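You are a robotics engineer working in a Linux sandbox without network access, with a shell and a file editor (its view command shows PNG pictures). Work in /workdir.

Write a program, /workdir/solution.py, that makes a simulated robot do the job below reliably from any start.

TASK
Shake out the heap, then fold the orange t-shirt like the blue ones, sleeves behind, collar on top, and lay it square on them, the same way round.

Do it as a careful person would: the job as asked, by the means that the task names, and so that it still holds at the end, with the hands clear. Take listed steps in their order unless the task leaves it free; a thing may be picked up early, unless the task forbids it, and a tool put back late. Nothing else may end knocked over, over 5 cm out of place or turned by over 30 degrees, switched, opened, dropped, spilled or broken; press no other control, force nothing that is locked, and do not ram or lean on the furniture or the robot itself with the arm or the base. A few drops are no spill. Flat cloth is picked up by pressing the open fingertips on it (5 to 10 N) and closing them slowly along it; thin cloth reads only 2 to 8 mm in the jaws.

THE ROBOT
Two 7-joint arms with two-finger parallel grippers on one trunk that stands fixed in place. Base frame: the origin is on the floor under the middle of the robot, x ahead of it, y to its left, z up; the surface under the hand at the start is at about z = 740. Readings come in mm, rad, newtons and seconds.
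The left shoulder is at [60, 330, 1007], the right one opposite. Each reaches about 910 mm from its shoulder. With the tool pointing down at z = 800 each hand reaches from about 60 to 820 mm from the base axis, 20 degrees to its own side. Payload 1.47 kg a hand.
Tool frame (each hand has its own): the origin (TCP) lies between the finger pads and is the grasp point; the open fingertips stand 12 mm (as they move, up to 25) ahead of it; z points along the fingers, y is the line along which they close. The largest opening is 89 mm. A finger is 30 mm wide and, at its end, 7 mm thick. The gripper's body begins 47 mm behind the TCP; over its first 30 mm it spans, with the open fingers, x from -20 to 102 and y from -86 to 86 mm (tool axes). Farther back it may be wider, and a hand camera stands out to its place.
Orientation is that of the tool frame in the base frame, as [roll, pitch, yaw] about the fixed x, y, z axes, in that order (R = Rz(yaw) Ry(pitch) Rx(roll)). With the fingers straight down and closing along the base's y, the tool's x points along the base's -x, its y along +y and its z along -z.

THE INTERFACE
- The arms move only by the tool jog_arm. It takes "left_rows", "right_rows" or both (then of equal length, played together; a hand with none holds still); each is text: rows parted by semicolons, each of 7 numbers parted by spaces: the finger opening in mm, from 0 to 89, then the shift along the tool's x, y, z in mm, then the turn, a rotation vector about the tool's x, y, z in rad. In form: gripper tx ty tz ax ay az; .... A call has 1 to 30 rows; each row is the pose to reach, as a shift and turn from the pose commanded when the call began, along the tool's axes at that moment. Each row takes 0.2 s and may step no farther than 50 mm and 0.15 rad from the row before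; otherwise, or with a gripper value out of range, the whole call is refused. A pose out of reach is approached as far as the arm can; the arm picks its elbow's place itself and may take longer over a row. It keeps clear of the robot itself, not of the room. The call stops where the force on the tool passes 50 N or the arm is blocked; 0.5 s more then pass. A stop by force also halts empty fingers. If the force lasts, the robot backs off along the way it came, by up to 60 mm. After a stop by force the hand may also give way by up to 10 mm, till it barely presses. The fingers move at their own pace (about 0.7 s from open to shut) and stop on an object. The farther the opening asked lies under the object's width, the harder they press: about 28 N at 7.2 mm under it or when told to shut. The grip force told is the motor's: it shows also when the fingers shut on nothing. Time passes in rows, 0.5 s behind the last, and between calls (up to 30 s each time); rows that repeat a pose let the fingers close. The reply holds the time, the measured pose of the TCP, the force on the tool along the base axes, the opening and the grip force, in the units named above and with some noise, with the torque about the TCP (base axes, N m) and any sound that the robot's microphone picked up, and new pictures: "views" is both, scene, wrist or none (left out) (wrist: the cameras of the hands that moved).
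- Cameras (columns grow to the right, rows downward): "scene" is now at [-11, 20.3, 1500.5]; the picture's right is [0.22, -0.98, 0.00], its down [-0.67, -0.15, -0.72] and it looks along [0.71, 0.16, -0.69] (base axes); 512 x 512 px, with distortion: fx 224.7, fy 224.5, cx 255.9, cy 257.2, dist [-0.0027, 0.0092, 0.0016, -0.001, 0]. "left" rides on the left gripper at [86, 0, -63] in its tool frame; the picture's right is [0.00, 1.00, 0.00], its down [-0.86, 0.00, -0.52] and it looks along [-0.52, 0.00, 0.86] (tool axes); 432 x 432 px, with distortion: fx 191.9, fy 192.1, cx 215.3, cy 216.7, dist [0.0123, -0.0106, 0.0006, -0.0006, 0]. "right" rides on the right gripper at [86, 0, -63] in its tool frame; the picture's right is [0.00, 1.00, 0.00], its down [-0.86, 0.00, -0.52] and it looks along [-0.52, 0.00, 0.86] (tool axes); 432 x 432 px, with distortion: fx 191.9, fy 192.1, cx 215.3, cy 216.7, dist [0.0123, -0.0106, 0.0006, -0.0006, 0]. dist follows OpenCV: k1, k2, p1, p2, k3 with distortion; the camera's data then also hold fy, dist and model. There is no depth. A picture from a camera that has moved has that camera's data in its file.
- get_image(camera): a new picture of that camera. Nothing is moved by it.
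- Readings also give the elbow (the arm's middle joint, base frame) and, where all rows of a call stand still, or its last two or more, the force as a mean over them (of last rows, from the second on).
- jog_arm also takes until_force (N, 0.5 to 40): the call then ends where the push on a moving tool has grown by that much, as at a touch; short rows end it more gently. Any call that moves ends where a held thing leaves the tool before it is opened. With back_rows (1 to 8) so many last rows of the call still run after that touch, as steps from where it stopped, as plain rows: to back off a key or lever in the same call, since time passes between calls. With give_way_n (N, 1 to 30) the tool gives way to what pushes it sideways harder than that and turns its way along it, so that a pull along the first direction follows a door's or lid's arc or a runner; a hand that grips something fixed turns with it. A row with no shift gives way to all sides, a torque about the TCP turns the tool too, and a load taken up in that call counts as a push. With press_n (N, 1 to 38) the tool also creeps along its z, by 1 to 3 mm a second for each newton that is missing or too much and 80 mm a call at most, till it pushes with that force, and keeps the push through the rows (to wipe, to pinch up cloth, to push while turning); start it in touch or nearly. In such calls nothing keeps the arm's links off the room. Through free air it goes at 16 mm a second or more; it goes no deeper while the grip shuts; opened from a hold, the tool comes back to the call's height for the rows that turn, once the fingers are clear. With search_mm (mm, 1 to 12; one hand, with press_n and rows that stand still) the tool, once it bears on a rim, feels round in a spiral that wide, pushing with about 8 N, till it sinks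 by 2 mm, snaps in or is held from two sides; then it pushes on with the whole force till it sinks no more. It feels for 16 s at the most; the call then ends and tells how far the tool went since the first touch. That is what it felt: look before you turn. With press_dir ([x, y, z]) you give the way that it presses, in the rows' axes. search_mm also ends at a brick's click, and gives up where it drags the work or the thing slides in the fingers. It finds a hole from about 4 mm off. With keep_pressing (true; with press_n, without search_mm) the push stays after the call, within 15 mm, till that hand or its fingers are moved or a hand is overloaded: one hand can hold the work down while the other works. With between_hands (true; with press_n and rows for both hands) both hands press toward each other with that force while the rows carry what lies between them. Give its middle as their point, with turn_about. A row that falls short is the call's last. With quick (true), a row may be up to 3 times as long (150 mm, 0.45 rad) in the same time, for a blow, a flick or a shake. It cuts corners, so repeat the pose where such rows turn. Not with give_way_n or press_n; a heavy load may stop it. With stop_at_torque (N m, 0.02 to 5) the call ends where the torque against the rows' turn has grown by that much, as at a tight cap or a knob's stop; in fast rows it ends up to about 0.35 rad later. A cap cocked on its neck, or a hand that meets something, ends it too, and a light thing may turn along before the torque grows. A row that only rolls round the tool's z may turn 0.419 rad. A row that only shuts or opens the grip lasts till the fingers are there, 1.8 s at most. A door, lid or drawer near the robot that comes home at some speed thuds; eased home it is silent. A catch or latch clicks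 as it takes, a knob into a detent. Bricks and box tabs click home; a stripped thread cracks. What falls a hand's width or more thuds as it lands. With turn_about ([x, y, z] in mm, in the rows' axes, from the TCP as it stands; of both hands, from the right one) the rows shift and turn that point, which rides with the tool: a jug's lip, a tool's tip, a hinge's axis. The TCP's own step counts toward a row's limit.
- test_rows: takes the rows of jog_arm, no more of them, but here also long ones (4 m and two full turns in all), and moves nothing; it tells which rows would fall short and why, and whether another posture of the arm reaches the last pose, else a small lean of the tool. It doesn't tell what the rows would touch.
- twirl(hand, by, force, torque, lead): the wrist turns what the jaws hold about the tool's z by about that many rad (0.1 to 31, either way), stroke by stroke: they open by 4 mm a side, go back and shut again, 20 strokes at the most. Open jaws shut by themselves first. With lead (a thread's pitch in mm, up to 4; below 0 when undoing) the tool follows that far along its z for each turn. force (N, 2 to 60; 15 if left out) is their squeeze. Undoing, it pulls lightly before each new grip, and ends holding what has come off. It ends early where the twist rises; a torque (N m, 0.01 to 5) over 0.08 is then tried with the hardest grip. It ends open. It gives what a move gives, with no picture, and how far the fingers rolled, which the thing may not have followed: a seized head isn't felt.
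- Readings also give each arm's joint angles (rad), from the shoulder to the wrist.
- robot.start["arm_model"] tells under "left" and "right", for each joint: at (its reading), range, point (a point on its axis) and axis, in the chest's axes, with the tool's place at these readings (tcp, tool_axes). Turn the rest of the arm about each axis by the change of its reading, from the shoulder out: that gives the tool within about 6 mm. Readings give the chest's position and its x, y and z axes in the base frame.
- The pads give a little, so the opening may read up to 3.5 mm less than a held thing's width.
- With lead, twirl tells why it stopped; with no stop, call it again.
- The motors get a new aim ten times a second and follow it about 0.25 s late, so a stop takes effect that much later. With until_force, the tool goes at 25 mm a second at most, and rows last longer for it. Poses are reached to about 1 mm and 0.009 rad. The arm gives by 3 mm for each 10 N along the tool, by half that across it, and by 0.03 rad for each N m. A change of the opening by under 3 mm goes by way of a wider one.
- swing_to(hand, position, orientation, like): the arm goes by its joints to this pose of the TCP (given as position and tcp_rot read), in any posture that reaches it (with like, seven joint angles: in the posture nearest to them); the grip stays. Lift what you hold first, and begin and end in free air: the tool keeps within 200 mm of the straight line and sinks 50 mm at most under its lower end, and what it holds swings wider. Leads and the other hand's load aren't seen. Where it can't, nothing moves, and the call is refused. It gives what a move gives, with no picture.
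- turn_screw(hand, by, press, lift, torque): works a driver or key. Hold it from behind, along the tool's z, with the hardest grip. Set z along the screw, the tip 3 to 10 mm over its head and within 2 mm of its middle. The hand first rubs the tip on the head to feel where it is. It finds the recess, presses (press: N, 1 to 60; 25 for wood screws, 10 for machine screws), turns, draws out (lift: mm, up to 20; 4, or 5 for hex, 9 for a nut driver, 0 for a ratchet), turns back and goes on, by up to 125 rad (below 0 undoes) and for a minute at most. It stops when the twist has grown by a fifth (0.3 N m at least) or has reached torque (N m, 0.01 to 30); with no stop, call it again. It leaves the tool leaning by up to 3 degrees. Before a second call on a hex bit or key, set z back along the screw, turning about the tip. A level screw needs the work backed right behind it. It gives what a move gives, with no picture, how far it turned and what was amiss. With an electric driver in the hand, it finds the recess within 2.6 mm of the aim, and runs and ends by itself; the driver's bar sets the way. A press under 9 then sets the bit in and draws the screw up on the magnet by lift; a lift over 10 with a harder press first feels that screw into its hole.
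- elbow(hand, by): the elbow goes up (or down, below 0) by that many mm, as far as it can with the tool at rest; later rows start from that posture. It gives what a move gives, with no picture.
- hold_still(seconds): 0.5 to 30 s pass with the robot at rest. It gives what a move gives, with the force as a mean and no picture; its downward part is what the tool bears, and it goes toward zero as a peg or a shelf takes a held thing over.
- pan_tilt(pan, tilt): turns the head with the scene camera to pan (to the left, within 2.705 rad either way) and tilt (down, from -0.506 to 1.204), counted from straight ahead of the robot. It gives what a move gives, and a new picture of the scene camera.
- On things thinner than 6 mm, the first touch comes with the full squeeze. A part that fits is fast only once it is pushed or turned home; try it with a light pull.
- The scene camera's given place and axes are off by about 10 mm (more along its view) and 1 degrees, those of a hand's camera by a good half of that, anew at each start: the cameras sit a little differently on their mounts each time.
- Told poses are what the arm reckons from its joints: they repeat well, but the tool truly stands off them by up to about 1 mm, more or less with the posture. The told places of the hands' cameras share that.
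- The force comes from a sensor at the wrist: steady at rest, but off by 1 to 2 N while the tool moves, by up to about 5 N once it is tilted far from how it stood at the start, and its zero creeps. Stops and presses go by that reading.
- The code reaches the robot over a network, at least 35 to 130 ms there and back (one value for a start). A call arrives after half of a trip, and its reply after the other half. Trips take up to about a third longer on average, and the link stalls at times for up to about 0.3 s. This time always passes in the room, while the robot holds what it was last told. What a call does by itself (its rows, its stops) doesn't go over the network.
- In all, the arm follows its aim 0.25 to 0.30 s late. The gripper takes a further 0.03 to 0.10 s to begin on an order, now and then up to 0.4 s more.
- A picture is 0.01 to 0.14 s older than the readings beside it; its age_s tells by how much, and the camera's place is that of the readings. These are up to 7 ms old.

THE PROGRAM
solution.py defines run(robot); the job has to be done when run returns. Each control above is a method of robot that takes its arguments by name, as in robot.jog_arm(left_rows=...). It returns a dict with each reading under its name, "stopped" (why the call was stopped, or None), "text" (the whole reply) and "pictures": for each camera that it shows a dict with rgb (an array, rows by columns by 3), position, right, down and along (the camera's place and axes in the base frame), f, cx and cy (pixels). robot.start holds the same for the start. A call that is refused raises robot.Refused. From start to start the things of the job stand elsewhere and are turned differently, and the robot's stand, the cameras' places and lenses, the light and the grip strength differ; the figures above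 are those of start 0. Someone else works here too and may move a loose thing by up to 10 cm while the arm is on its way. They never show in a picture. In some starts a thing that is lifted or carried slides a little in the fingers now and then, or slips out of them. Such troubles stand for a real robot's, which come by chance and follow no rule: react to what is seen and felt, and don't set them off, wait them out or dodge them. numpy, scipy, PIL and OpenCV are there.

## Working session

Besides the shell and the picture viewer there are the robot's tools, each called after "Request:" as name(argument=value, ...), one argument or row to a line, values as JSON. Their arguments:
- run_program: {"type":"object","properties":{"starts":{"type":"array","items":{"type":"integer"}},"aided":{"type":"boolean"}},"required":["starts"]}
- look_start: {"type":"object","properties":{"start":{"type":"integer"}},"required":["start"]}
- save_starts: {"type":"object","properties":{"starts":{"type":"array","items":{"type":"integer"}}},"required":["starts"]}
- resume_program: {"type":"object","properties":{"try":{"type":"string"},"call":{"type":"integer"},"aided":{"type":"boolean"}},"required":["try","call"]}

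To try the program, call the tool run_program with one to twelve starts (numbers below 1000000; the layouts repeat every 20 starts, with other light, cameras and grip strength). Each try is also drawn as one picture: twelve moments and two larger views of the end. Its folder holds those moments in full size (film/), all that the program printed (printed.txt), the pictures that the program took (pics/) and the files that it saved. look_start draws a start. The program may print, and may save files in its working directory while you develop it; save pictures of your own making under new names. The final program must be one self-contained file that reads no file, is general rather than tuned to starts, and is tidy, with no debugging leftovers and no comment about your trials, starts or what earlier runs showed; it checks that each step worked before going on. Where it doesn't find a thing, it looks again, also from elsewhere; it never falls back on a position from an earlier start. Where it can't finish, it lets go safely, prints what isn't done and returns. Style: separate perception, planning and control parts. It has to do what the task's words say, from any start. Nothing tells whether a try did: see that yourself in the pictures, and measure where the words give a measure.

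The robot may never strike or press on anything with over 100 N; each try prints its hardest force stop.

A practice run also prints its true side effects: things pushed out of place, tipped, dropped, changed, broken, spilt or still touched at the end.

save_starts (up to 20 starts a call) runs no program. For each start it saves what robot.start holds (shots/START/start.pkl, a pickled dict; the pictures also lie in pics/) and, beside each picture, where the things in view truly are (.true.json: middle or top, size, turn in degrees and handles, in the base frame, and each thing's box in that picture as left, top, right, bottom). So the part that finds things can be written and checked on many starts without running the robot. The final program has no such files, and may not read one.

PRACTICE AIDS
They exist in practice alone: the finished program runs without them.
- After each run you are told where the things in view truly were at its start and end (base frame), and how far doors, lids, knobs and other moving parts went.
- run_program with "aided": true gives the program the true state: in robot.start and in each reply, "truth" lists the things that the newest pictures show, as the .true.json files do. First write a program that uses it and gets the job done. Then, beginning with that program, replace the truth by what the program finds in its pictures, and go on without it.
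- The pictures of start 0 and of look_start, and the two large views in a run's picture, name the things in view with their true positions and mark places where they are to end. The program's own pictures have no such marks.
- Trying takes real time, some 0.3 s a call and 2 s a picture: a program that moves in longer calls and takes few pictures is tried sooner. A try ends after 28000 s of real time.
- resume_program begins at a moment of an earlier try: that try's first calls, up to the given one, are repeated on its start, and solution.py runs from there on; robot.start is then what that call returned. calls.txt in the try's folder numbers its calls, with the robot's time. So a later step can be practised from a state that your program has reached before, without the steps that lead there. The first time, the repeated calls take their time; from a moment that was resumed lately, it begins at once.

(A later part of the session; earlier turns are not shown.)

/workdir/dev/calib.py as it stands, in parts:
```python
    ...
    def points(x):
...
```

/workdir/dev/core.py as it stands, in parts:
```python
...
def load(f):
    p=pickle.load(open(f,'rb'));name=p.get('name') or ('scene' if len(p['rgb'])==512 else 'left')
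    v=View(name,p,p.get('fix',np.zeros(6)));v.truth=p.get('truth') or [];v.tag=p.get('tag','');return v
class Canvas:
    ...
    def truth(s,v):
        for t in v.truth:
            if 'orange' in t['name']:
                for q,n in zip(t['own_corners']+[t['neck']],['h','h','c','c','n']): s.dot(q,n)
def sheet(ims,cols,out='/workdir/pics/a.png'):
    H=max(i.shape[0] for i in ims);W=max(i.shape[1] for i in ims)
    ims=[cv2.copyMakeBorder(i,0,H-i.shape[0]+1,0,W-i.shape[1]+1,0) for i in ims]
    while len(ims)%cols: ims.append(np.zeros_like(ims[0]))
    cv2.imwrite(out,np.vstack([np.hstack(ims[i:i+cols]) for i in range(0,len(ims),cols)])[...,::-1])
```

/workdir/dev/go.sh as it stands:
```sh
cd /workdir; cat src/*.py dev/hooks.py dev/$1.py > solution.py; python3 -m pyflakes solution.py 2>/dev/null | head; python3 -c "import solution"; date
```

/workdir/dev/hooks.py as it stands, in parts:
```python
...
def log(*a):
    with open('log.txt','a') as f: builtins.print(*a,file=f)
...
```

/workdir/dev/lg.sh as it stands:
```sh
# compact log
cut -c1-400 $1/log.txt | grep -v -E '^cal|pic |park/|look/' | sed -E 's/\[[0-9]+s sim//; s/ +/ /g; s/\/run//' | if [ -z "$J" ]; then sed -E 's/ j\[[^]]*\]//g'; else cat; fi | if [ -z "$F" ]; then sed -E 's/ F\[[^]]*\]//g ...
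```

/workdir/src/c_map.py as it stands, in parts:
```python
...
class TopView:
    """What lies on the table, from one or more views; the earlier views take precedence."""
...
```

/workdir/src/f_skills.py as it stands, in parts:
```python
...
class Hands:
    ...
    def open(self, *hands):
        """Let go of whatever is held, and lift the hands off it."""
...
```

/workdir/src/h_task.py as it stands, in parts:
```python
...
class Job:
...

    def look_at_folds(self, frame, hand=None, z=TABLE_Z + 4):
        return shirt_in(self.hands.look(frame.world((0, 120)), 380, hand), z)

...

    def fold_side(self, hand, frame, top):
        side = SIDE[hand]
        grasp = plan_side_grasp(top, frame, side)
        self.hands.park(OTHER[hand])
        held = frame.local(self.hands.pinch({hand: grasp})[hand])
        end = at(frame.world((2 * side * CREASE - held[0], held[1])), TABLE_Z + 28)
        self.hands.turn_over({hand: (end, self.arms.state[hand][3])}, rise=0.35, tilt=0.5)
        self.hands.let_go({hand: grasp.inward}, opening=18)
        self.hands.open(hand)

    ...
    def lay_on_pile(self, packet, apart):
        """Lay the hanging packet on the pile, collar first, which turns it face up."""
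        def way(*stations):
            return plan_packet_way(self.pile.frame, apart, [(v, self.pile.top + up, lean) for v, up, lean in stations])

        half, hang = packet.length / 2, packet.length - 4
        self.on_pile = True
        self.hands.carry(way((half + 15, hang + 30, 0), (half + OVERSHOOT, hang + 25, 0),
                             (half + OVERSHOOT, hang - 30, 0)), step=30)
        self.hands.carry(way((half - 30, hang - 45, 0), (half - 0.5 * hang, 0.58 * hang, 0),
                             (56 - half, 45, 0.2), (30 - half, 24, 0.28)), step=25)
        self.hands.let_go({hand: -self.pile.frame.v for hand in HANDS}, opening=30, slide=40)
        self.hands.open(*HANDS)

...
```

View /workdir/pics/a.png

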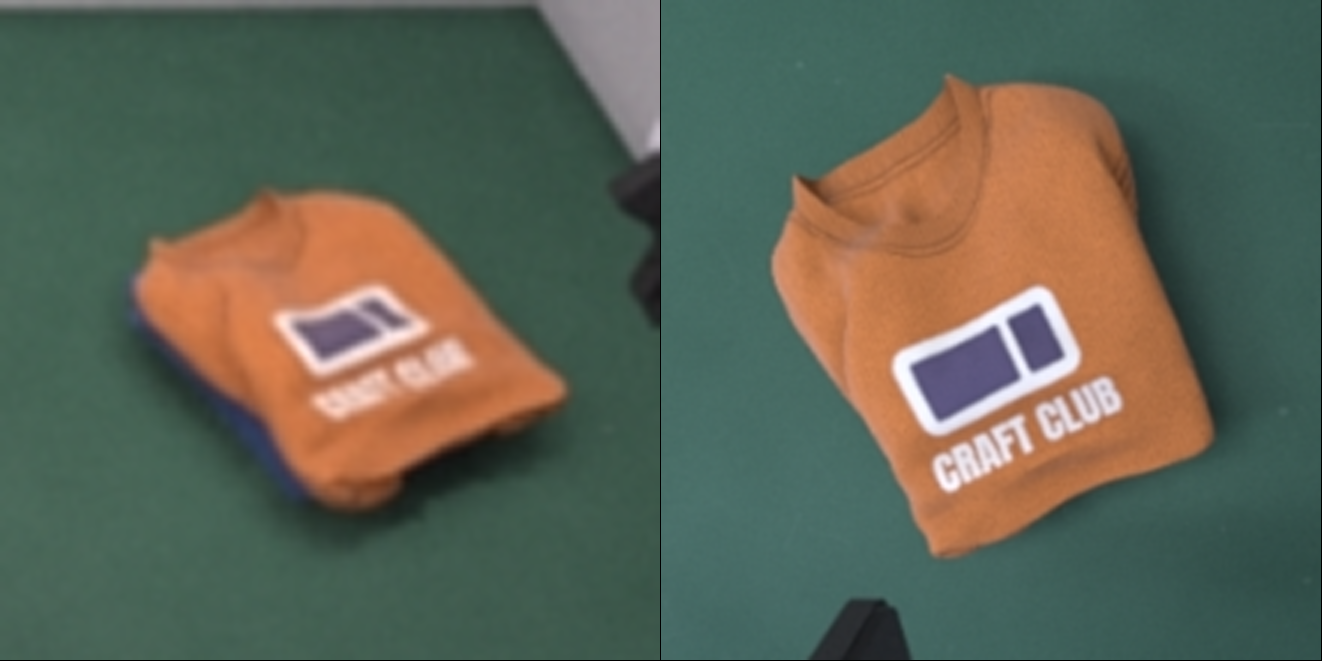

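```bash
cd /workdir && sed -i 's/(56 - half, 45, 0.2), (30 - half, 24, 0.28))/(62 - half, 45, 0.2), (37 - half, 24, 0.28))/' src/h_task.py && cat > dev/full.py <<'EOF'
PATIENCE=330
_run=run
def run(robot):
    _run(robot)
EOF
sh dev/go.sh full; STACK=1 python3 dev/fake.py 4; tail -3 /tmp/f/log.txt | cut -c1-200; cp -r src src_v034
```

```text
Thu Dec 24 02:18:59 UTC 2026
NOTE find_pile [ 650.2 -475.9] -0.303 [221.  246.6 815.9] [  1.1 -38.6] bulge 3.256 fill 0.949
74 [3s sim 74.8] park/run r:[400, -400, 1050] w40.0 F[0.0, 0.0, 0.0] j[ 1.4 -0.4 -0.9  2.1 -0.3  1.3 -2.5] 
75 [3s sim 74.8] swing/park/run l:[400, 400, 1050] w40.0 F[0.0, 0.0, 0.0] j[ 0.7 -0.3 -0.3  2.2 -0.1  1.2 -2.7] r:[400, -400, 1050] w40.0 F[0.0, 0.0, 0.0] j[ 1.4 -0.4 -0.9  2.1 -0.3  1.3 -2.5] 
```

Request:
run_program(
  starts=[160,161,162,163,164,165,166,167,168,169,170,171],
  aided=true,
)

```text
start 160: the program ran to its end; ended at 562 s after 338 calls; force stops 0; side effects: none; picture: runs/034_start160/film.png
truly, at the start (base frame, mm): orange club t-shirt middle [505.0, 71.0, 777.0], its own corners (two of the hem, then the upper outer ends) [[517.0, 3.0, 742.0], [487.0, 48.0, 742.0], [495.0, 181.0, 741.0], [568.0, 57.0, 745.0]], the middle of its top edge [512.0, 107.0, 797.0], 16% lying open; folded club t-shirt middle [642.0, -403.0, 771.0], turned -92.0 degrees; folded club t-shirt middle [648.0, -403.0, 750.0], turned -93.0 degrees
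truly, at the end (base frame, mm): orange club t-shirt middle [523.0, 108.0, 756.0], its own corners (two of the hem, then the upper outer ends) [[428.0, 138.0, 770.0], [436.0, 38.0, 768.0], [475.0, 49.0, 780.0], [491.0, 133.0, 775.0]], the middle of its top edge [403.0, 87.0, 742.0], 28% lying open; folded club t-shirt middle [628.0, -399.0, 771.0], turned -93.0 degrees; folded club t-shirt middle [634.0, -402.0, 750.0], turned -95.0 degrees
Setback: the hand could not get over the cloth.
Setback: the hand could not get over the cloth.
Setback: the cloth slipped out of the fingers.
Setback: the folds are askew.
Not done: the orange t-shirt does not lie neatly folded on the pile.

start 161: the program ran to its end; ended at 323 s after 208 calls; force stops 0; side effects: none; picture: runs/034_start161/film.png
truly, at the start (base frame, mm): orange club t-shirt middle [504.0, 93.0, 775.0], its own corners (two of the hem, then the upper outer ends) [[423.0, 98.0, 742.0], [499.0, 116.0, 741.0], [521.0, -5.0, 741.0], [443.0, 166.0, 744.0]], the middle of its top edge [595.0, 40.0, 741.0], 17% lying open; folded club t-shirt middle [623.0, -328.0, 771.0], turned -70.0 degrees; folded club t-shirt middle [630.0, -321.0, 750.0], turned -72.0 degrees
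truly, at the end (base frame, mm): orange club t-shirt middle [613.0, -329.0, 796.0], its own corners (two of the hem, then the upper outer ends) [[677.0, -261.0, 783.0], [741.0, -338.0, 789.0], [596.0, -362.0, 782.0], [595.0, -281.0, 788.0]], the middle of its top edge [734.0, -294.0, 789.0], 29% lying open; folded club t-shirt middle [623.0, -328.0, 771.0], turned -70.0 degrees; folded club t-shirt middle [630.0, -321.0, 750.0], turned -72.0 degrees
Setback: the cloth is not where it was.

start 162: the program ran to its end; ended at 549 s after 331 calls; force stops 0; side effects: none; picture: runs/034_start162/film.png
truly, at the start (base frame, mm): orange club t-shirt middle [505.0, 71.0, 777.0], its own corners (two of the hem, then the upper outer ends) [[517.0, 3.0, 742.0], [487.0, 48.0, 742.0], [495.0, 181.0, 741.0], [568.0, 57.0, 745.0]], the middle of its top edge [512.0, 107.0, 797.0], 16% lying open; folded club t-shirt middle [542.0, -481.0, 771.0], turned -73.0 degrees; folded club t-shirt middle [549.0, -471.0, 750.0], turned -75.0 degrees
truly, at the end (base frame, mm): orange club t-shirt middle [519.0, -460.0, 798.0], its own corners (two of the hem, then the upper outer ends) [[584.0, -377.0, 786.0], [628.0, -438.0, 790.0], [566.0, -489.0, 782.0], [458.0, -423.0, 782.0]], the middle of its top edge [629.0, -404.0, 786.0], 26% lying open; folded club t-shirt middle [531.0, -462.0, 771.0], turned -64.0 degrees; folded club t-shirt middle [538.0, -459.0, 750.0], turned -66.0 degrees
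Setback: the shirt is not a rectangle.
Setback: the shirt does not show its collar in the middle.
Not done: the orange t-shirt does not lie neatly folded on the pile.

start 163: the program ran to its end; ended at 463 s after 261 calls; force stops 1, the hardest at 50 N; side effects: none; picture: runs/034_start163/film.png
truly, at the start (base frame, mm): orange club t-shirt middle [485.0, 95.0, 777.0], its own corners (two of the hem, then the upper outer ends) [[473.0, 163.0, 742.0], [503.0, 119.0, 742.0], [495.0, -14.0, 741.0], [422.0, 109.0, 745.0]], the middle of its top edge [478.0, 59.0, 797.0], 16% lying open; folded club t-shirt middle [610.0, -345.0, 771.0], turned -62.0 degrees; folded club t-shirt middle [615.0, -340.0, 750.0], turned -63.0 degrees
truly, at the end (base frame, mm): orange club t-shirt middle [603.0, -345.0, 797.0], its own corners (two of the hem, then the upper outer ends) [[684.0, -281.0, 791.0], [728.0, -321.0, 783.0], [651.0, -370.0, 782.0], [550.0, -298.0, 782.0]], the middle of its top edge [705.0, -281.0, 789.0], 25% lying open; folded club t-shirt middle [610.0, -345.0, 771.0], turned -62.0 degrees; folded club t-shirt middle [615.0, -340.0, 750.0], turned -63.0 degrees
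Setback: the cloth slipped out of the fingers.
Setback: the shirt is not of the size of the blue ones.
Not done: the orange t-shirt does not lie neatly folded on the pile.

start 164: the program ran to its end; ended at 542 s after 320 calls; force stops 0; side effects: none; picture: runs/034_start164/film.png
truly, at the start (base frame, mm): orange club t-shirt middle [505.0, 71.0, 777.0], its own corners (two of the hem, then the upper outer ends) [[517.0, 3.0, 742.0], [487.0, 48.0, 742.0], [495.0, 181.0, 741.0], [568.0, 57.0, 745.0]], the middle of its top edge [512.0, 107.0, 797.0], 16% lying open; folded club t-shirt middle [649.0, -477.0, 771.0], turned -109.0 degrees; folded club t-shirt middle [655.0, -478.0, 750.0], turned -111.0 degrees
truly, at the end (base frame, mm): orange club t-shirt middle [608.0, -464.0, 798.0], its own corners (two of the hem, then the upper outer ends) [[716.0, -484.0, 798.0], [700.0, -539.0, 793.0], [562.0, -474.0, 782.0], [618.0, -419.0, 782.0]], the middle of its top edge [720.0, -515.0, 793.0], 24% lying open; folded club t-shirt middle [628.0, -460.0, 771.0], turned -112.0 degrees; folded club t-shirt middle [632.0, -461.0, 750.0], turned -115.0 degrees
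Setback: the shirt is not a rectangle.
Setback: the shirt is not of the size of the blue ones.
Not done: the orange t-shirt does not lie neatly folded on the pile.

start 165: the program ran to its end; ended at 214 s after 136 calls; force stops 0; side effects: none; picture: runs/034_start165/film.png
truly, at the start (base frame, mm): orange club t-shirt middle [505.0, 71.0, 777.0], its own corners (two of the hem, then the upper outer ends) [[517.0, 3.0, 742.0], [487.0, 48.0, 742.0], [495.0, 181.0, 741.0], [568.0, 57.0, 745.0]], the middle of its top edge [512.0, 107.0, 797.0], 16% lying open; folded club t-shirt middle [654.0, -297.0, 771.0], turned -59.0 degrees; folded club t-shirt middle [659.0, -292.0, 750.0], turned -60.0 degrees
truly, at the end (base frame, mm): orange club t-shirt middle [649.0, -299.0, 793.0], its own corners (two of the hem, then the upper outer ends) [[735.0, -198.0, 785.0], [779.0, -296.0, 783.0], [686.0, -317.0, 790.0], [600.0, -250.0, 783.0]], the middle of its top edge [755.0, -231.0, 791.0], 30% lying open; folded club t-shirt middle [654.0, -297.0, 771.0], turned -59.0 degrees; folded club t-shirt middle [659.0, -292.0, 750.0], turned -60.0 degrees

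start 166: the program ran to its end; ended at 245 s after 148 calls; force stops 0; side effects: none; picture: runs/034_start166/film.png
truly, at the start (base frame, mm): orange club t-shirt middle [505.0, 71.0, 777.0], its own corners (two of the hem, then the upper outer ends) [[517.0, 3.0, 742.0], [487.0, 48.0, 742.0], [495.0, 181.0, 741.0], [568.0, 57.0, 745.0]], the middle of its top edge [512.0, 107.0, 797.0], 16% lying open; folded club t-shirt middle [484.0, -407.0, 771.0], turned -84.0 degrees; folded club t-shirt middle [494.0, -401.0, 750.0], turned -86.0 degrees
truly, at the end (base frame, mm): orange club t-shirt middle [468.0, -407.0, 796.0], its own corners (two of the hem, then the upper outer ends) [[542.0, -373.0, 783.0], [568.0, -427.0, 790.0], [451.0, -436.0, 782.0], [480.0, -408.0, 784.0]], the middle of its top edge [597.0, -406.0, 785.0], 27% lying open; folded club t-shirt middle [484.0, -407.0, 771.0], turned -84.0 degrees; folded club t-shirt middle [494.0, -401.0, 750.0], turned -86.0 degrees

start 167: the program ran to its end; ended at 450 s after 276 calls; force stops 0; side effects: none; picture: runs/034_start167/film.png
truly, at the start (base frame, mm): orange club t-shirt middle [505.0, 71.0, 777.0], its own corners (two of the hem, then the upper outer ends) [[517.0, 3.0, 742.0], [487.0, 48.0, 742.0], [495.0, 181.0, 741.0], [568.0, 57.0, 745.0]], the middle of its top edge [512.0, 107.0, 797.0], 16% lying open; folded club t-shirt middle [485.0, -415.0, 771.0], turned -78.0 degrees; folded club t-shirt middle [493.0, -405.0, 750.0], turned -80.0 degrees
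truly, at the end (base frame, mm): orange club t-shirt middle [522.0, 69.0, 751.0], its own corners (two of the hem, then the upper outer ends) [[410.0, 149.0, 758.0], [416.0, -74.0, 747.0], [471.0, -89.0, 741.0], [488.0, 93.0, 753.0]], the middle of its top edge [395.0, 98.0, 744.0], 38% lying open; folded club t-shirt middle [485.0, -415.0, 771.0], turned -78.0 degrees; folded club t-shirt middle [493.0, -405.0, 750.0], turned -80.0 degrees
Setback: the shirt is not of the size of the blue ones.
Setback: the hand could not get over the cloth.
Not done: the orange t-shirt does not lie neatly folded on the pile.

start 168: the program ran to its end; ended at 380 s after 224 calls; force stops 0; side effects: none; picture: runs/034_start168/film.png
truly, at the start (base frame, mm): orange club t-shirt middle [486.0, 73.0, 775.0], its own corners (two of the hem, then the upper outer ends) [[567.0, 69.0, 742.0], [491.0, 50.0, 741.0], [469.0, 171.0, 741.0], [547.0, 0.0, 744.0]], the middle of its top edge [395.0, 126.0, 741.0], 17% lying open; folded club t-shirt middle [496.0, -298.0, 771.0], turned -104.0 degrees; folded club t-shirt middle [503.0, -303.0, 750.0], turned -105.0 degrees
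truly, at the end (base frame, mm): orange club t-shirt middle [532.0, 172.0, 749.0], its own corners (two of the hem, then the upper outer ends) [[788.0, 151.0, 742.0], [763.0, 214.0, 744.0], [370.0, 179.0, 775.0], [466.0, 184.0, 741.0]], the middle of its top edge [324.0, 229.0, 743.0], 70% lying open; folded club t-shirt middle [496.0, -298.0, 771.0], turned -104.0 degrees; folded club t-shirt middle [503.0, -303.0, 750.0], turned -105.0 degrees
Setback: the shirt does not shake out.
Not done: the orange t-shirt does not lie neatly folded on the pile.

start 169: the program ran to its end; ended at 333 s after 183 calls; force stops 0; side effects: none; picture: runs/034_start169/film.png
truly, at the start (base frame, mm): orange club t-shirt middle [486.0, 73.0, 775.0], its own corners (two of the hem, then the upper outer ends) [[567.0, 69.0, 742.0], [491.0, 50.0, 741.0], [469.0, 171.0, 741.0], [547.0, 0.0, 744.0]], the middle of its top edge [395.0, 126.0, 741.0], 17% lying open; folded club t-shirt middle [629.0, -395.0, 771.0], turned -104.0 degrees; folded club t-shirt middle [635.0, -400.0, 750.0], turned -106.0 degrees
truly, at the end (base frame, mm): orange club t-shirt middle [544.0, 96.0, 775.0], its own corners (two of the hem, then the upper outer ends) [[494.0, 174.0, 751.0], [541.0, 114.0, 851.0], [588.0, 106.0, 770.0], [632.0, 65.0, 741.0]], the middle of its top edge [592.0, 150.0, 741.0], 16% lying open; folded club t-shirt middle [629.0, -395.0, 771.0], turned -104.0 degrees; folded club t-shirt middle [635.0, -400.0, 750.0], turned -106.0 degrees
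Setback: the cloth slipped out of the fingers.
Setback: the cloth slipped out of the fingers.
Not done: the orange t-shirt does not lie neatly folded on the pile.

start 170: the program ran to its end; ended at 317 s after 191 calls; force stops 0; side effects: none; picture: runs/034_start170/film.png
truly, at the start (base frame, mm): orange club t-shirt middle [486.0, 73.0, 775.0], its own corners (two of the hem, then the upper outer ends) [[567.0, 69.0, 742.0], [491.0, 50.0, 741.0], [469.0, 171.0, 741.0], [547.0, 0.0, 744.0]], the middle of its top edge [395.0, 126.0, 741.0], 17% lying open; folded club t-shirt middle [606.0, -380.0, 771.0], turned -100.0 degrees; folded club t-shirt middle [612.0, -387.0, 750.0], turned -101.0 degrees
truly, at the end (base frame, mm): orange club t-shirt middle [601.0, -387.0, 795.0], its own corners (two of the hem, then the upper outer ends) [[719.0, -359.0, 785.0], [709.0, -453.0, 785.0], [629.0, -435.0, 782.0], [603.0, -327.0, 787.0]], the middle of its top edge [719.0, -406.0, 786.0], 27% lying open; folded club t-shirt middle [602.0, -377.0, 771.0], turned -95.0 degrees; folded club t-shirt middle [610.0, -370.0, 750.0], turned -93.0 degrees

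start 171: the program ran to its end; ended at 342 s after 217 calls; force stops 1, the hardest at 50 N; side effects: none; picture: runs/034_start171/film.png
truly, at the start (base frame, mm): orange club t-shirt middle [505.0, 71.0, 777.0], its own corners (two of the hem, then the upper outer ends) [[517.0, 3.0, 742.0], [487.0, 48.0, 742.0], [495.0, 181.0, 741.0], [568.0, 57.0, 745.0]], the middle of its top edge [512.0, 107.0, 797.0], 16% lying open; folded club t-shirt middle [499.0, -374.0, 771.0], turned -114.0 degrees; folded club t-shirt middle [505.0, -372.0, 750.0], turned -115.0 degrees
truly, at the end (base frame, mm): orange club t-shirt middle [507.0, 221.0, 754.0], its own corners (two of the hem, then the upper outer ends) [[469.0, -28.0, 742.0], [506.0, 148.0, 753.0], [446.0, 459.0, 746.0], [571.0, 40.0, 744.0]], the middle of its top edge [530.0, 300.0, 742.0], 38% lying open; folded club t-shirt middle [499.0, -374.0, 771.0], turned -114.0 degrees; folded club t-shirt middle [505.0, -372.0, 750.0], turned -115.0 degrees
Setback: the cloth slipped out of the fingers.
Setback: the fingers did not get the cloth.
Setback: the fingers did not get the cloth.
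Setback: the fingers did not get the cloth.
Setback: the fingers did not get the cloth.
Setback: the fingers did not get the cloth.
Setback: the fingers did not get the cloth.
Setback: the fingers did not get the cloth.
Setback: the fingers did not get the cloth.
Not done: the orange t-shirt does not lie neatly folded on the pile.
```

```bash
cd /workdir; cat > dev/notes.sh <<'EOF'
for d in "$@"; do echo "== $d"; awk '/^[0-9]+ /{n=$1} /^NOTE/{print n, $0}' $d/log.txt | grep -v -E 'NOTE recognise|has_moved False|plan_pile_turn None' | sed -E 's/NOTE //; s/ +/ /g' | cut -c1-150 | awk '{ if ($2=="plan_lift"||$2=="tighten") printf "%s%s ", ($2=="plan_lift"?"|"$1":":""), ($2=="tighten"?int($3):$3); else print }'; done
EOF
sh dev/notes.sh runs/034_*
```

```text
== runs/034_start160
|20:None 551 |57:hem 405 413 |78:None 576 |124:cuffs 492 |141:hem 327 161 PRINT Setback: the hand could not get over the cloth.
|167:hem 170 PRINT Setback: the hand could not get over the cloth.
|176:hem 183 PRINT Setback: the cloth slipped out of the fingers.
|192:None 566 |229:hem 379 366 261 find_laid_out [396.9 89.3] 0.024 fit 0.873 drop 35.811 print False
269 find_laid_out [414.9 109.2] -0.022 fit 0.874 drop 24.552 print False
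274 find_laid_out [405.2 94.8] 0.012 fit 0.88 drop 28.117 print False
279 find_laid_out [412.4 111.4] -0.027 fit 0.881 drop 26.595 print False
286 find_half_folded [388.8 96.6] 0.023 255.379
310 find_pile [ 640.9 -403. ] -0.063 [213.1 237.4 773.8] [ 3.3 -38. ] bulge 6.344 fill 0.896
310 plan_pile_turn [ 630.4 -336.2] 0.377 0.44
321 find_pile [ 620.1 -345.8] 0.428 [211.8 236.2 774.8] [ 3.9 -37.4] bulge 7.184 fill 0.9
324 find_packet [390.2 119.1] -0.017 242.406 254.485 0.863
324 PRINT Setback: the folds are askew.
325 PRINT Not done: the orange t-shirt does not lie neatly folded on the pile.
337 find_pile [ 628.1 -400.5] -0.074 [209.9 229.9 779.6] [ 5.3 -38.8] bulge 12.343 fill 0.873
== runs/034_start161
|22:None 478 |65:hem 69 PRINT Setback: the cloth is not where it was.
|75:hem 427 439 |93:None 470 |133:hem 356 147 find_laid_out [401.7 120. ] -0.023 fit 0.95 drop 36.832 print False
153 find_half_folded [399.7 112. ] -0.005 248.197
177 find_pile [ 621.4 -327.6] 0.33 [213.6 236.8 772.5] [ 3.5 -37.4] bulge 6.413 fill 0.903
180 find_packet [397.4 126.6] -0.035 238.284 253.455 0.921
204 find_pile [ 623.6 -319. ] 0.335 [223.9 248. 806.3] [-13.3 -33.3] bulge 7.504 fill 0.889
204 find_fault None edges [ 1.4 -0.5] [12.7 12.2] 0.006
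== runs/034_start162
|21:None 583 |61:cuffs 559 |79:hem 362 93 find_laid_out [388.3 103.5] -0.008 fit 0.936 drop 28.605 print False
99 find_half_folded [384.2 108.3] -0.006 253.568
123 find_pile [ 539.1 -480. ] 0.27 [214.7 237.2 775.1] [ 3.7 -37.3] bulge 6.565 fill 0.9
123 plan_pile_turn [ 531.9 -459.5] 0.41 0.14
136 find_pile [ 528.6 -461.1] 0.418 [214.2 237.5 774.5] [ 3. -37.8] bulge 7.542 fill 0.898
139 find_packet [382.8 96.6] 0.004 228.354 260.573 0.9
166 find_pile [ 529.8 -459.8] 0.376 [205.5 243. 820.6] [ 21.7 -28.2] bulge 13.969 fill 0.814
166 find_fault is not a rectangle edges [3.6 1.6] [1. 6.4] -0.042
166 PRINT Setback: the shirt is not a rectangle.
|184:None 581 |222:cuffs 555 |238:hem 357 371 269 find_laid_out [385. 79.5] 0.045 fit 0.93 drop 32.058 print False
276 find_half_folded [376.3 81.9] 0.031 249.627
300 find_pile [ 528.5 -461.7] 0.421 [214.6 237.9 773.3] [ 3.3 -37.8] bulge 7.047 fill 0.9
303 find_packet [372.7 83. ] 0.021 205.227 253.893 0.916
329 find_pile [ 525.3 -458. ] 0.46 [198.6 230.9 817.7] [ 5.1 -12.9] bulge 7.117 fill 0.876
329 find_fault does not show its collar in the middle edges [15.7 1.6] [-1.5 -2.1] 0.038
329 PRINT Setback: the shirt does not show its collar in the middle.
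330 PRINT Not done: the orange t-shirt does not lie neatly folded on the pile.
== runs/034_start163
|20:None 545 |58:hem 66 PRINT Setback: the cloth slipped out of the fingers.
|75:None 576 |113:None 583 |152:cuffs 525 |169:hem 362 362 200 find_laid_out [385.7 75.4] 0.054 fit 0.932 drop 28.258 print False
207 find_half_folded [378. 70.2] 0.039 249.473
231 find_pile [ 608.7 -345.2] 0.456 [215.3 237.7 777. ] [ 2.7 -37.3] bulge 7.04 fill 0.899
234 find_packet [374.1 69.6] 0.019 207.489 251.984 0.934
259 find_pile [ 609.3 -347.1] 0.393 [188.8 241.1 819.5] [ 12.2 -17. ] bulge 11.092 fill 0.874
259 find_fault is not of the size of the blue ones edges [7.7 2. ] [-13. 3.1] -0.063
259 PRINT Setback: the shirt is not of the size of the blue ones.
260 PRINT Not done: the orange t-shirt does not lie neatly folded on the pile.
== runs/034_start164
|21:None 578 |58:hem 370 74 find_laid_out [386. 63.4] 0.08 fit 0.943 drop 37.149 print False
80 find_half_folded [381.3 53.5] 0.06 254.12
105 find_pile [ 647.4 -477.7] -0.359 [212.7 237.1 776.9] [ 5.5 -37.7] bulge 6.218 fill 0.9
105 plan_pile_turn [ 641.1 -354.3] 0.461 0.82
116 find_pile [ 627.6 -365.1] 0.464 [213.3 236.7 775.8] [ 3.8 -38. ] bulge 8.041 fill 0.902
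119 find_packet [381.1 49.1] 0.07 234.025 253.942 0.916
143 find_pile [ 638. -370.7] 0.418 [206.9 241.6 816.2] [ 17.5 -35.7] bulge 7.918 fill 0.86
143 find_fault is not a rectangle edges [-8. 7.4] [-7.4 10.4] -0.046
143 PRINT Setback: the shirt is not a rectangle.
|162:None 495 |200:cuffs 548 |218:hem 361 365 248 find_laid_out [379.4 95.5] 0.01 fit 0.938 drop 25.712 print False
255 find_half_folded [374.7 89.8] 0.019 249.236
279 find_pile [ 627.9 -364.2] 0.455 [214.7 239.2 773.2] [ 2.9 -38.3] bulge 8.027 fill 0.897
282 find_packet [370.6 91.7] 0.019 203.098 258.857 0.931
307 find_pile [ 624.3 -371.6] 0.462 [180. 226.7 825. ] [ -6.6 -21.7] bulge 11.822 fill 0.86
307 find_fault is not of the size of the blue ones edges [11.9 -1.3] [-22.2 -11.5] 0.006
307 PRINT Setback: the shirt is not of the size of the blue ones.
308 PRINT Not done: the orange t-shirt does not lie neatly folded on the pile.
319 find_pile [ 617.7 -467. ] -0.468 [180.4 231.8 823.4] [ -4.1 -22.1] bulge 12.888 fill 0.852
== runs/034_start165
|21:None 563 |58:hem 365 74 find_laid_out [389.3 124. ] 0.053 fit 0.929 drop 36.579 print False
80 find_half_folded [388.8 115.1] 0.027 249.774
104 find_pile [ 653.1 -296.2] 0.515 [216.9 239.8 772.7] [ 3.4 -38.1] bulge 6.576 fill 0.903
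107 find_packet [390. 120.3] 0.017 248.78 251.129 0.923
132 find_pile [ 660.6 -293.5] 0.49 [234.4 250.2 803.9] [ 6.7 -36.3] bulge 6.497 fill 0.889
132 find_fault None edges [-11.9 4.5] [10. 13.7] -0.026
== runs/034_start166
|20:None 564 |57:cuffs 545 |73:hem 359 87 find_laid_out [398.5 106. ] -0.014 fit 0.972 drop 29.052 print False
93 find_half_folded [387.3 105.2] -0.01 254.339
117 find_pile [ 484.5 -405.9] 0.067 [212.5 231.3 777.6] [ 3.7 -39.7] bulge 17.705 fill 0.865
120 find_packet [388.1 116.5] -0.02 225.539 257.064 0.918
144 find_pile [ 476.4 -401.4] 0.098 [209.1 242.8 816. ] [ -4.8 -23.1] bulge 9.738 fill 0.867
144 find_fault None edges [ 4.5 -12.3] [0.8 2.1] 0.031
== runs/034_start167
|20:None 578 |57:cuffs 479 |75:hem 366 89 find_laid_out [394.5 87. ] 0.029 fit 0.957 drop 28.707 print False
96 find_half_folded [389.9 92. ] 0.004 254.013
120 find_pile [ 481.9 -415. ] 0.182 [218. 241.7 774.1] [ 4.2 -37.5] bulge 7.095 fill 0.9
123 find_packet [387.3 95.7] -0.006 227.905 260.303 0.929
148 find_pile [ 479.6 -417.9] 0.186 [192.5 241.7 820.4] [ 0.7 -22.6] bulge 9.797 fill 0.879
148 find_fault is not of the size of the blue ones edges [10. -2.5] [-15.7 -2.1] 0.004
148 PRINT Setback: the shirt is not of the size of the blue ones.
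|165:None 519 |207:hem 429 447 |226:cuffs 474 |242:hem 360 256 find_laid_out [396.5 91. ] 0.02 fit 0.927 drop 25.761 print False
262 find_half_folded [389.4 87.1] 0.017 253.763
274 PRINT Setback: the hand could not get over the cloth.
275 PRINT Not done: the orange t-shirt does not lie neatly folded on the pile.
== runs/034_start168
|20:None 486 |59:hem 304 304 |85:None 507 |123:hem 384 139 find_laid_out [437.5 112.5] 0.034 fit 0.726 drop 166.89 print False
144 find_laid_out [437.4 87.7] 0.095 fit 0.742 drop 211.114 print False
384 |154:None 543 |193:hem 368 210 find_laid_out [461.9 135.5] -0.025 fit 0.692 drop 57.272 print False
216 find_laid_out [441.7 140.7] -0.037 fit 0.647 drop 86.263 print False
377 222 PRINT Setback: the shirt does not shake out.
223 PRINT Not done: the orange t-shirt does not lie neatly folded on the pile.
== runs/034_start169
|7:None 483 |54:hem 62 PRINT Setback: the cloth slipped out of the fingers.
|71:None 502 |124:hem 365 139 find_laid_out [413.5 135.6] -0.083 fit 0.828 drop 31.222 print False
144 find_laid_out [414.3 131.7] -0.074 fit 0.838 drop 31.37 print False
364 |154:cuffs 558 |170:hem 177 PRINT Setback: the cloth slipped out of the fingers.
182 PRINT Not done: the orange t-shirt does not lie neatly folded on the pile.
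== runs/034_start170
|20:None 581 |57:cuffs 507 |73:hem 362 363 104 find_laid_out [393.7 103. ] -0.007 fit 0.933 drop 27.079 print False
111 find_half_folded [388.8 99.1] -0.022 247.806
137 find_pile [ 606.1 -379.2] -0.203 [216.2 239.5 775.9] [ 4.2 -37.9] bulge 7.36 fill 0.895
137 plan_pile_turn [ 606.3 -317.6] 0.197 0.4
148 find_pile [ 596.6 -325. ] 0.243 [215. 240.3 774.1] [ 4.5 -37.7] bulge 7.969 fill 0.898
151 find_packet [387.4 106.5] -0.032 220.738 248.494 0.937
176 find_pile [ 604.8 -328.1] 0.197 [206.1 238.1 812.5] [ -4.2 -21.8] bulge 8.63 fill 0.893
176 find_fault None edges [-1.8 11. ] [-5.3 5.8] -0.045
190 find_pile [ 606.4 -389.2] -0.176 [206.1 237.5 812.4] [ -3.8 -22.1] bulge 7.069 fill 0.898
== runs/034_start171
|20:None 38 PRINT Setback: the cloth slipped out of the fingers.
|45:None 61 PRINT Setback: the fingers did not get the cloth.
|67:None 83 PRINT Setback: the fingers did not get the cloth.
|89:None 105 PRINT Setback: the fingers did not get the cloth.
|111:None 127 PRINT Setback: the fingers did not get the cloth.
|133:None 149 PRINT Setback: the fingers did not get the cloth.
|155:None 171 PRINT Setback: the fingers did not get the cloth.
|177:None 193 PRINT Setback: the fingers did not get the cloth.
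|199:None 215 PRINT Setback: the fingers did not get the cloth.
216 PRINT Not done: the orange t-shirt does not lie neatly folded on the pile.
```

```bash
cd /workdir/dev && cat > finals.py <<'EOF'
# finals.py runs... : packet before pick-up, laid shirt, with measures
from core import *
import re
ims=[]
for r in sys.argv[1:]:
    L=open(r+'/log.txt').read().split('\n');last=[];pile=None
    for l in L:
        m=re.match(r'(\d+) pic (\w+)',l)
        if m: last.append(f'{r}/{int(m[1]):03d}_{m[2]}.pkl')
        if l.startswith('NOTE find_packet') or l.startswith('NOTE find_fault') or (os.environ.get('HALF') and l.startswith('NOTE find_half')):
            z=795 if 'fault' in l else 752
            v=load(last[-1]);t=TopView([v],z);m=(t.points.max(0)+t.points.min(0))/2;R=175 if 'half' not in l else 270
            c=Canvas(v,(m[0]-R,m[0]+R,m[1]-R,m[1]+R),R/175*1.15,z,last[-1].split('runs/')[-1][:-4].replace('start',''));c.truth(v);ims.append(cv2.resize(c.im,(304,304)))
sheet(ims,int(os.environ.get('COLS',6)))
EOF
python3 finals.py ../runs/034_*
```

```text
(no output)
```

View /workdir/pics/a.png

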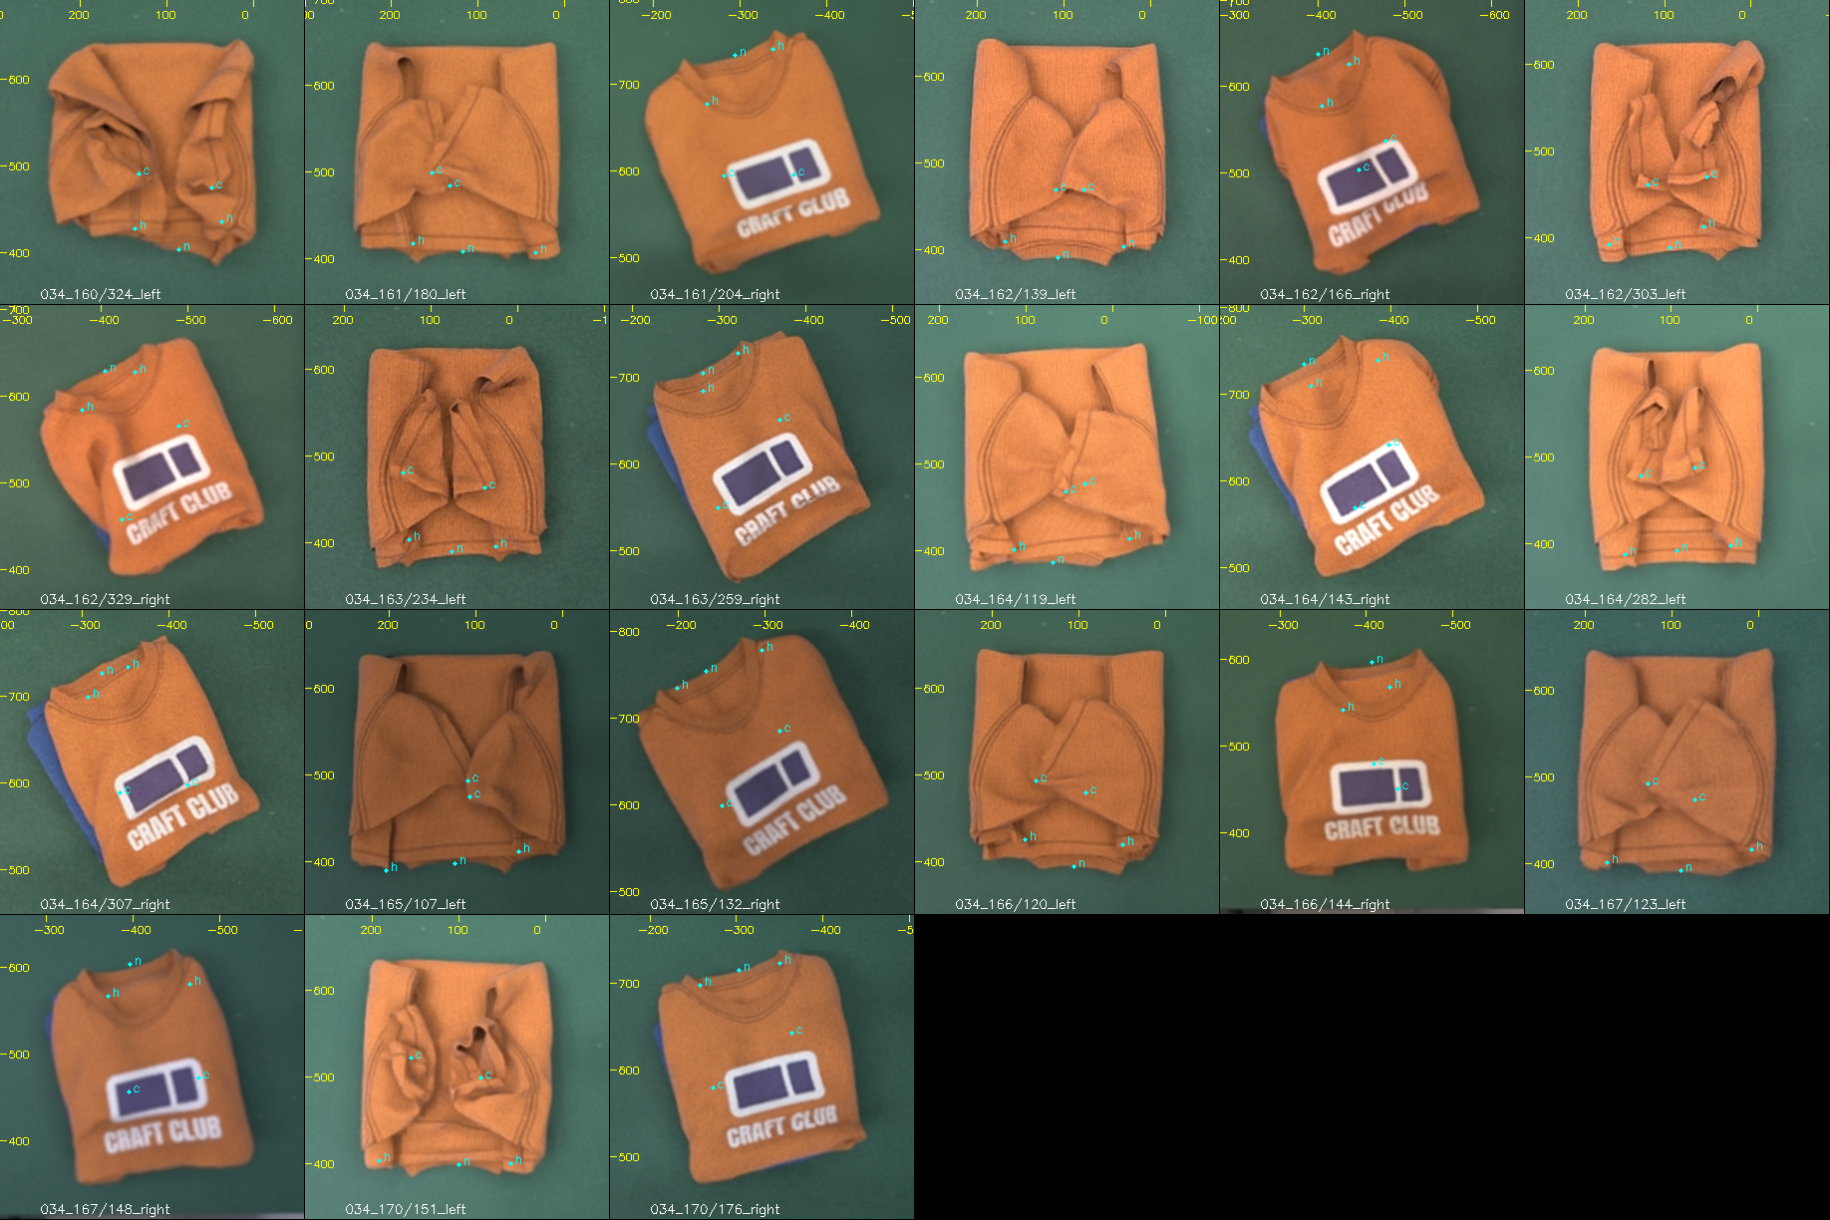

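```bash
cd /workdir/dev && cat > folds.py <<'EOF'
from core import *
import re
ims=[]
for r in sys.argv[1:]:
    for f in sorted(glob.glob(r+'/*.pkl')):
        v=load(f)
        if 'look_at_folds' in v.tag:
            t=TopView([v],748);m=(t.points.max(0)+t.points.min(0))/2
            c=Canvas(v,(m[0]-150,m[0]+150,m[1]-280,m[1]+280),1.8,748,f.split('runs/')[-1][:-4].replace('start',''));c.truth(v);ims.append(cv2.resize(c.im,(311,167)))
        if 'fold_side' in v.tag and os.environ.get('CLOSE'): ims.append(cv2.resize(v.rgb,(311,311))[72:239])
sheet(ims,int(os.environ.get('COLS',6)))
EOF
python3 folds.py ../runs/034_start16[0-6] ../runs/034_start170; for s in 162 163 164 165 166 170; do sh lg.sh ../runs/034_start$s | grep -E 'fold_side|fold_in_half' | grep -v -E 'open/' | awk '{printf "%s ", $0} /let_go/{print ""}' | sed -E 's/[a-z_\/]{8,}//g' | cut -c1-260; echo; done
```

```text
94 145.0]  l:[410, 263, 758] w2.4 r:[408, -54, 758] w1.6 95 147.4]  l:[370, 262, 803] w17.6 r:[368, -54, 803] w17.6 
100 154.4]  l:[505, 335, 800] w42.9 102 155.8]  l:[506, 332, 745] w42.9 103 158.0]  l:[508, 312, 743] w2.9 104 160.8]  l:[501, 93, 765] w2.9 105 162.4]  l:[500, 53, 810] w17.6 
110 169.7]  r:[503, -102, 801] w43.2 112 171.1]  r:[504, -105, 745] w43.2 113 173.3]  r:[506, -84, 744] w3.5 114 176.1]  r:[503, 112, 766] w2.4 115 177.7]  r:[503, 150, 809] w18.4 
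270 448.6]  l:[395, 239, 760] w1.6 r:[412, -80, 759] w2.4 hardest press of base, trunk or arm so far: 58 N stops so far: 2 271 451.4]  l:[356, 237, 805] w17.6 r:[373, -83, 803] w17.6 hardest press of base, trunk or arm so far: 58 N stops so far: 2 
277 461.8]  l:[491, 308, 801] w42.9 hardest press of base, trunk or arm so far: 58 N stops so far: 2 279 463.9]  l:[491, 294, 745] w42.9 hardest press of base, trunk or arm so far: 58 N stops so far: 2 280 466.1]  l:[494, 275, 744] w5.1 hardest press of base, 
287 477.8]  r:[502, -133, 800] w42.9 hardest press of base, trunk or arm so far: 58 N stops so far: 2 289 479.2]  r:[503, -122, 745] w42.9 hardest press of base, trunk or arm so far: 58 N stops so far: 2 290 481.8]  r:[503, -101, 746] w4.8 hardest press of bas

201 361.3]  l:[395, 235, 758] w2.0 r:[412, -82, 759] w2.0 stops so far: 1, the hardest at 50 N 202 363.2]  l:[355, 233, 804] w18.2 r:[372, -86, 804] w18.2 stops so far: 1, the hardest at 50 N 
208 371.9]  l:[490, 291, 800] w42.2 stops so far: 1, the hardest at 50 N 210 373.4]  l:[490, 284, 745] w42.2 stops so far: 1, the hardest at 50 N 211 375.8]  l:[494, 265, 744] w5.6 stops so far: 1, the hardest at 50 N 212 378.5]  l:[496, 73, 766] w3.3 stops so
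218 387.7]  r:[504, -135, 800] w43.2 stops so far: 1, the hardest at 50 N 220 389.2]  r:[504, -133, 745] w43.2 stops so far: 1, the hardest at 50 N 221 391.5]  r:[506, -112, 744] w5.3 stops so far: 1, the hardest at 50 N 222 394.4]  r:[495, 72, 765] w4.3 stops

75 114.2]  l:[394, 224, 757] w1.5 r:[420, -96, 758] w1.5 76 115.8]  l:[354, 220, 801] w17.6 r:[380, -100, 803] w17.6 
81 123.1]  l:[487, 307, 799] w43.1 83 124.4]  l:[488, 303, 744] w43.1 84 126.6]  l:[491, 283, 744] w4.4 85 129.8]  l:[501, 28, 765] w2.0 86 131.4]  l:[504, -11, 811] w18.0 
91 139.6]  r:[516, -164, 801] w42.9 93 141.8]  r:[516, -166, 745] w42.9 94 144.0]  r:[517, -146, 742] w3.3 95 146.6]  r:[498, 76, 765] w2.0 96 148.2]  r:[495, 116, 809] w18.0 
249 428.2]  l:[396, 255, 759] w2.9 r:[400, -64, 757] w2.0 250 430.8]  l:[357, 255, 804] w18.0 r:[361, -64, 803] w18.0 
256 438.8]  l:[489, 325, 799] w42.9 258 440.1]  l:[490, 302, 744] w42.9 259 442.3]  l:[492, 282, 744] w5.3 260 444.9]  l:[493, 90, 767] w4.4 261 446.6]  l:[494, 50, 812] w17.6 
266 453.5]  r:[498, -136, 800] w42.9 268 455.6]  r:[498, -131, 744] w43.1 269 457.8]  r:[498, -110, 744] w4.4 270 460.4]  r:[495, 104, 766] w4.4 271 462.2]  r:[493, 145, 811] w18.5 

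75 119.6]  l:[400, 285, 758] w2.0 r:[414, -34, 759] w2.0 76 122.2]  l:[360, 283, 803] w18.0 r:[374, -37, 804] w18.0 
81 129.5]  l:[501, 356, 800] w42.8 83 130.9]  l:[502, 353, 744] w42.8 84 133.1]  l:[504, 334, 744] w1.6 85 136.3]  l:[508, 93, 766] w1.6 86 137.9]  l:[509, 54, 811] w17.6 
91 146.1]  r:[510, -83, 800] w43.2 93 147.5]  r:[510, -79, 745] w43.2 94 149.8]  r:[511, -59, 744] w4.8 95 152.5]  r:[508, 105, 765] w4.4 96 154.2]  r:[508, 145, 810] w18.4 

88 140.9]  l:[421, 264, 758] w1.9 r:[417, -53, 758] w1.6 89 142.7]  l:[381, 264, 803] w18.0 r:[377, -52, 803] w17.7 
94 151.2]  l:[510, 336, 800] w43.1 96 153.5]  l:[510, 327, 744] w43.1 97 155.8]  l:[511, 307, 744] w3.7 98 158.4]  l:[506, 90, 766] w3.7 99 160.2]  l:[505, 50, 812] w17.7 
104 168.6]  r:[505, -155, 801] w42.8 106 170.9]  r:[505, -153, 743] w43.1 107 173.2]  r:[508, -133, 742] w2.5 108 177.3]  r:[506, 150, 765] w2.5 109 180.1]  r:[507, 191, 810] w18.3 

105 176.4]  l:[416, 261, 758] w2.6 r:[411, -59, 758] w2.0 106 178.0]  l:[376, 262, 803] w17.5 r:[371, -59, 803] w18.2 
112 186.6]  l:[515, 309, 800] w43.2 114 188.0]  l:[515, 300, 744] w43.2 115 190.3]  l:[516, 281, 745] w4.3 116 193.0]  l:[507, 101, 767] w2.3 117 194.9]  l:[505, 60, 812] w18.5 
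122 202.6]  r:[502, -134, 800] w42.9 123 203.8]  l:[397, 398, 1049] w40.3 r:[502, -134, 800] w42.9 125 205.2]  r:[503, -125, 745] w42.9 126 207.5]  r:[504, -104, 745] w2.0 127 211.1]  r:[508, 105, 766] w2.0 128 212.8]  r:[509, 145, 810] w18.2 
```

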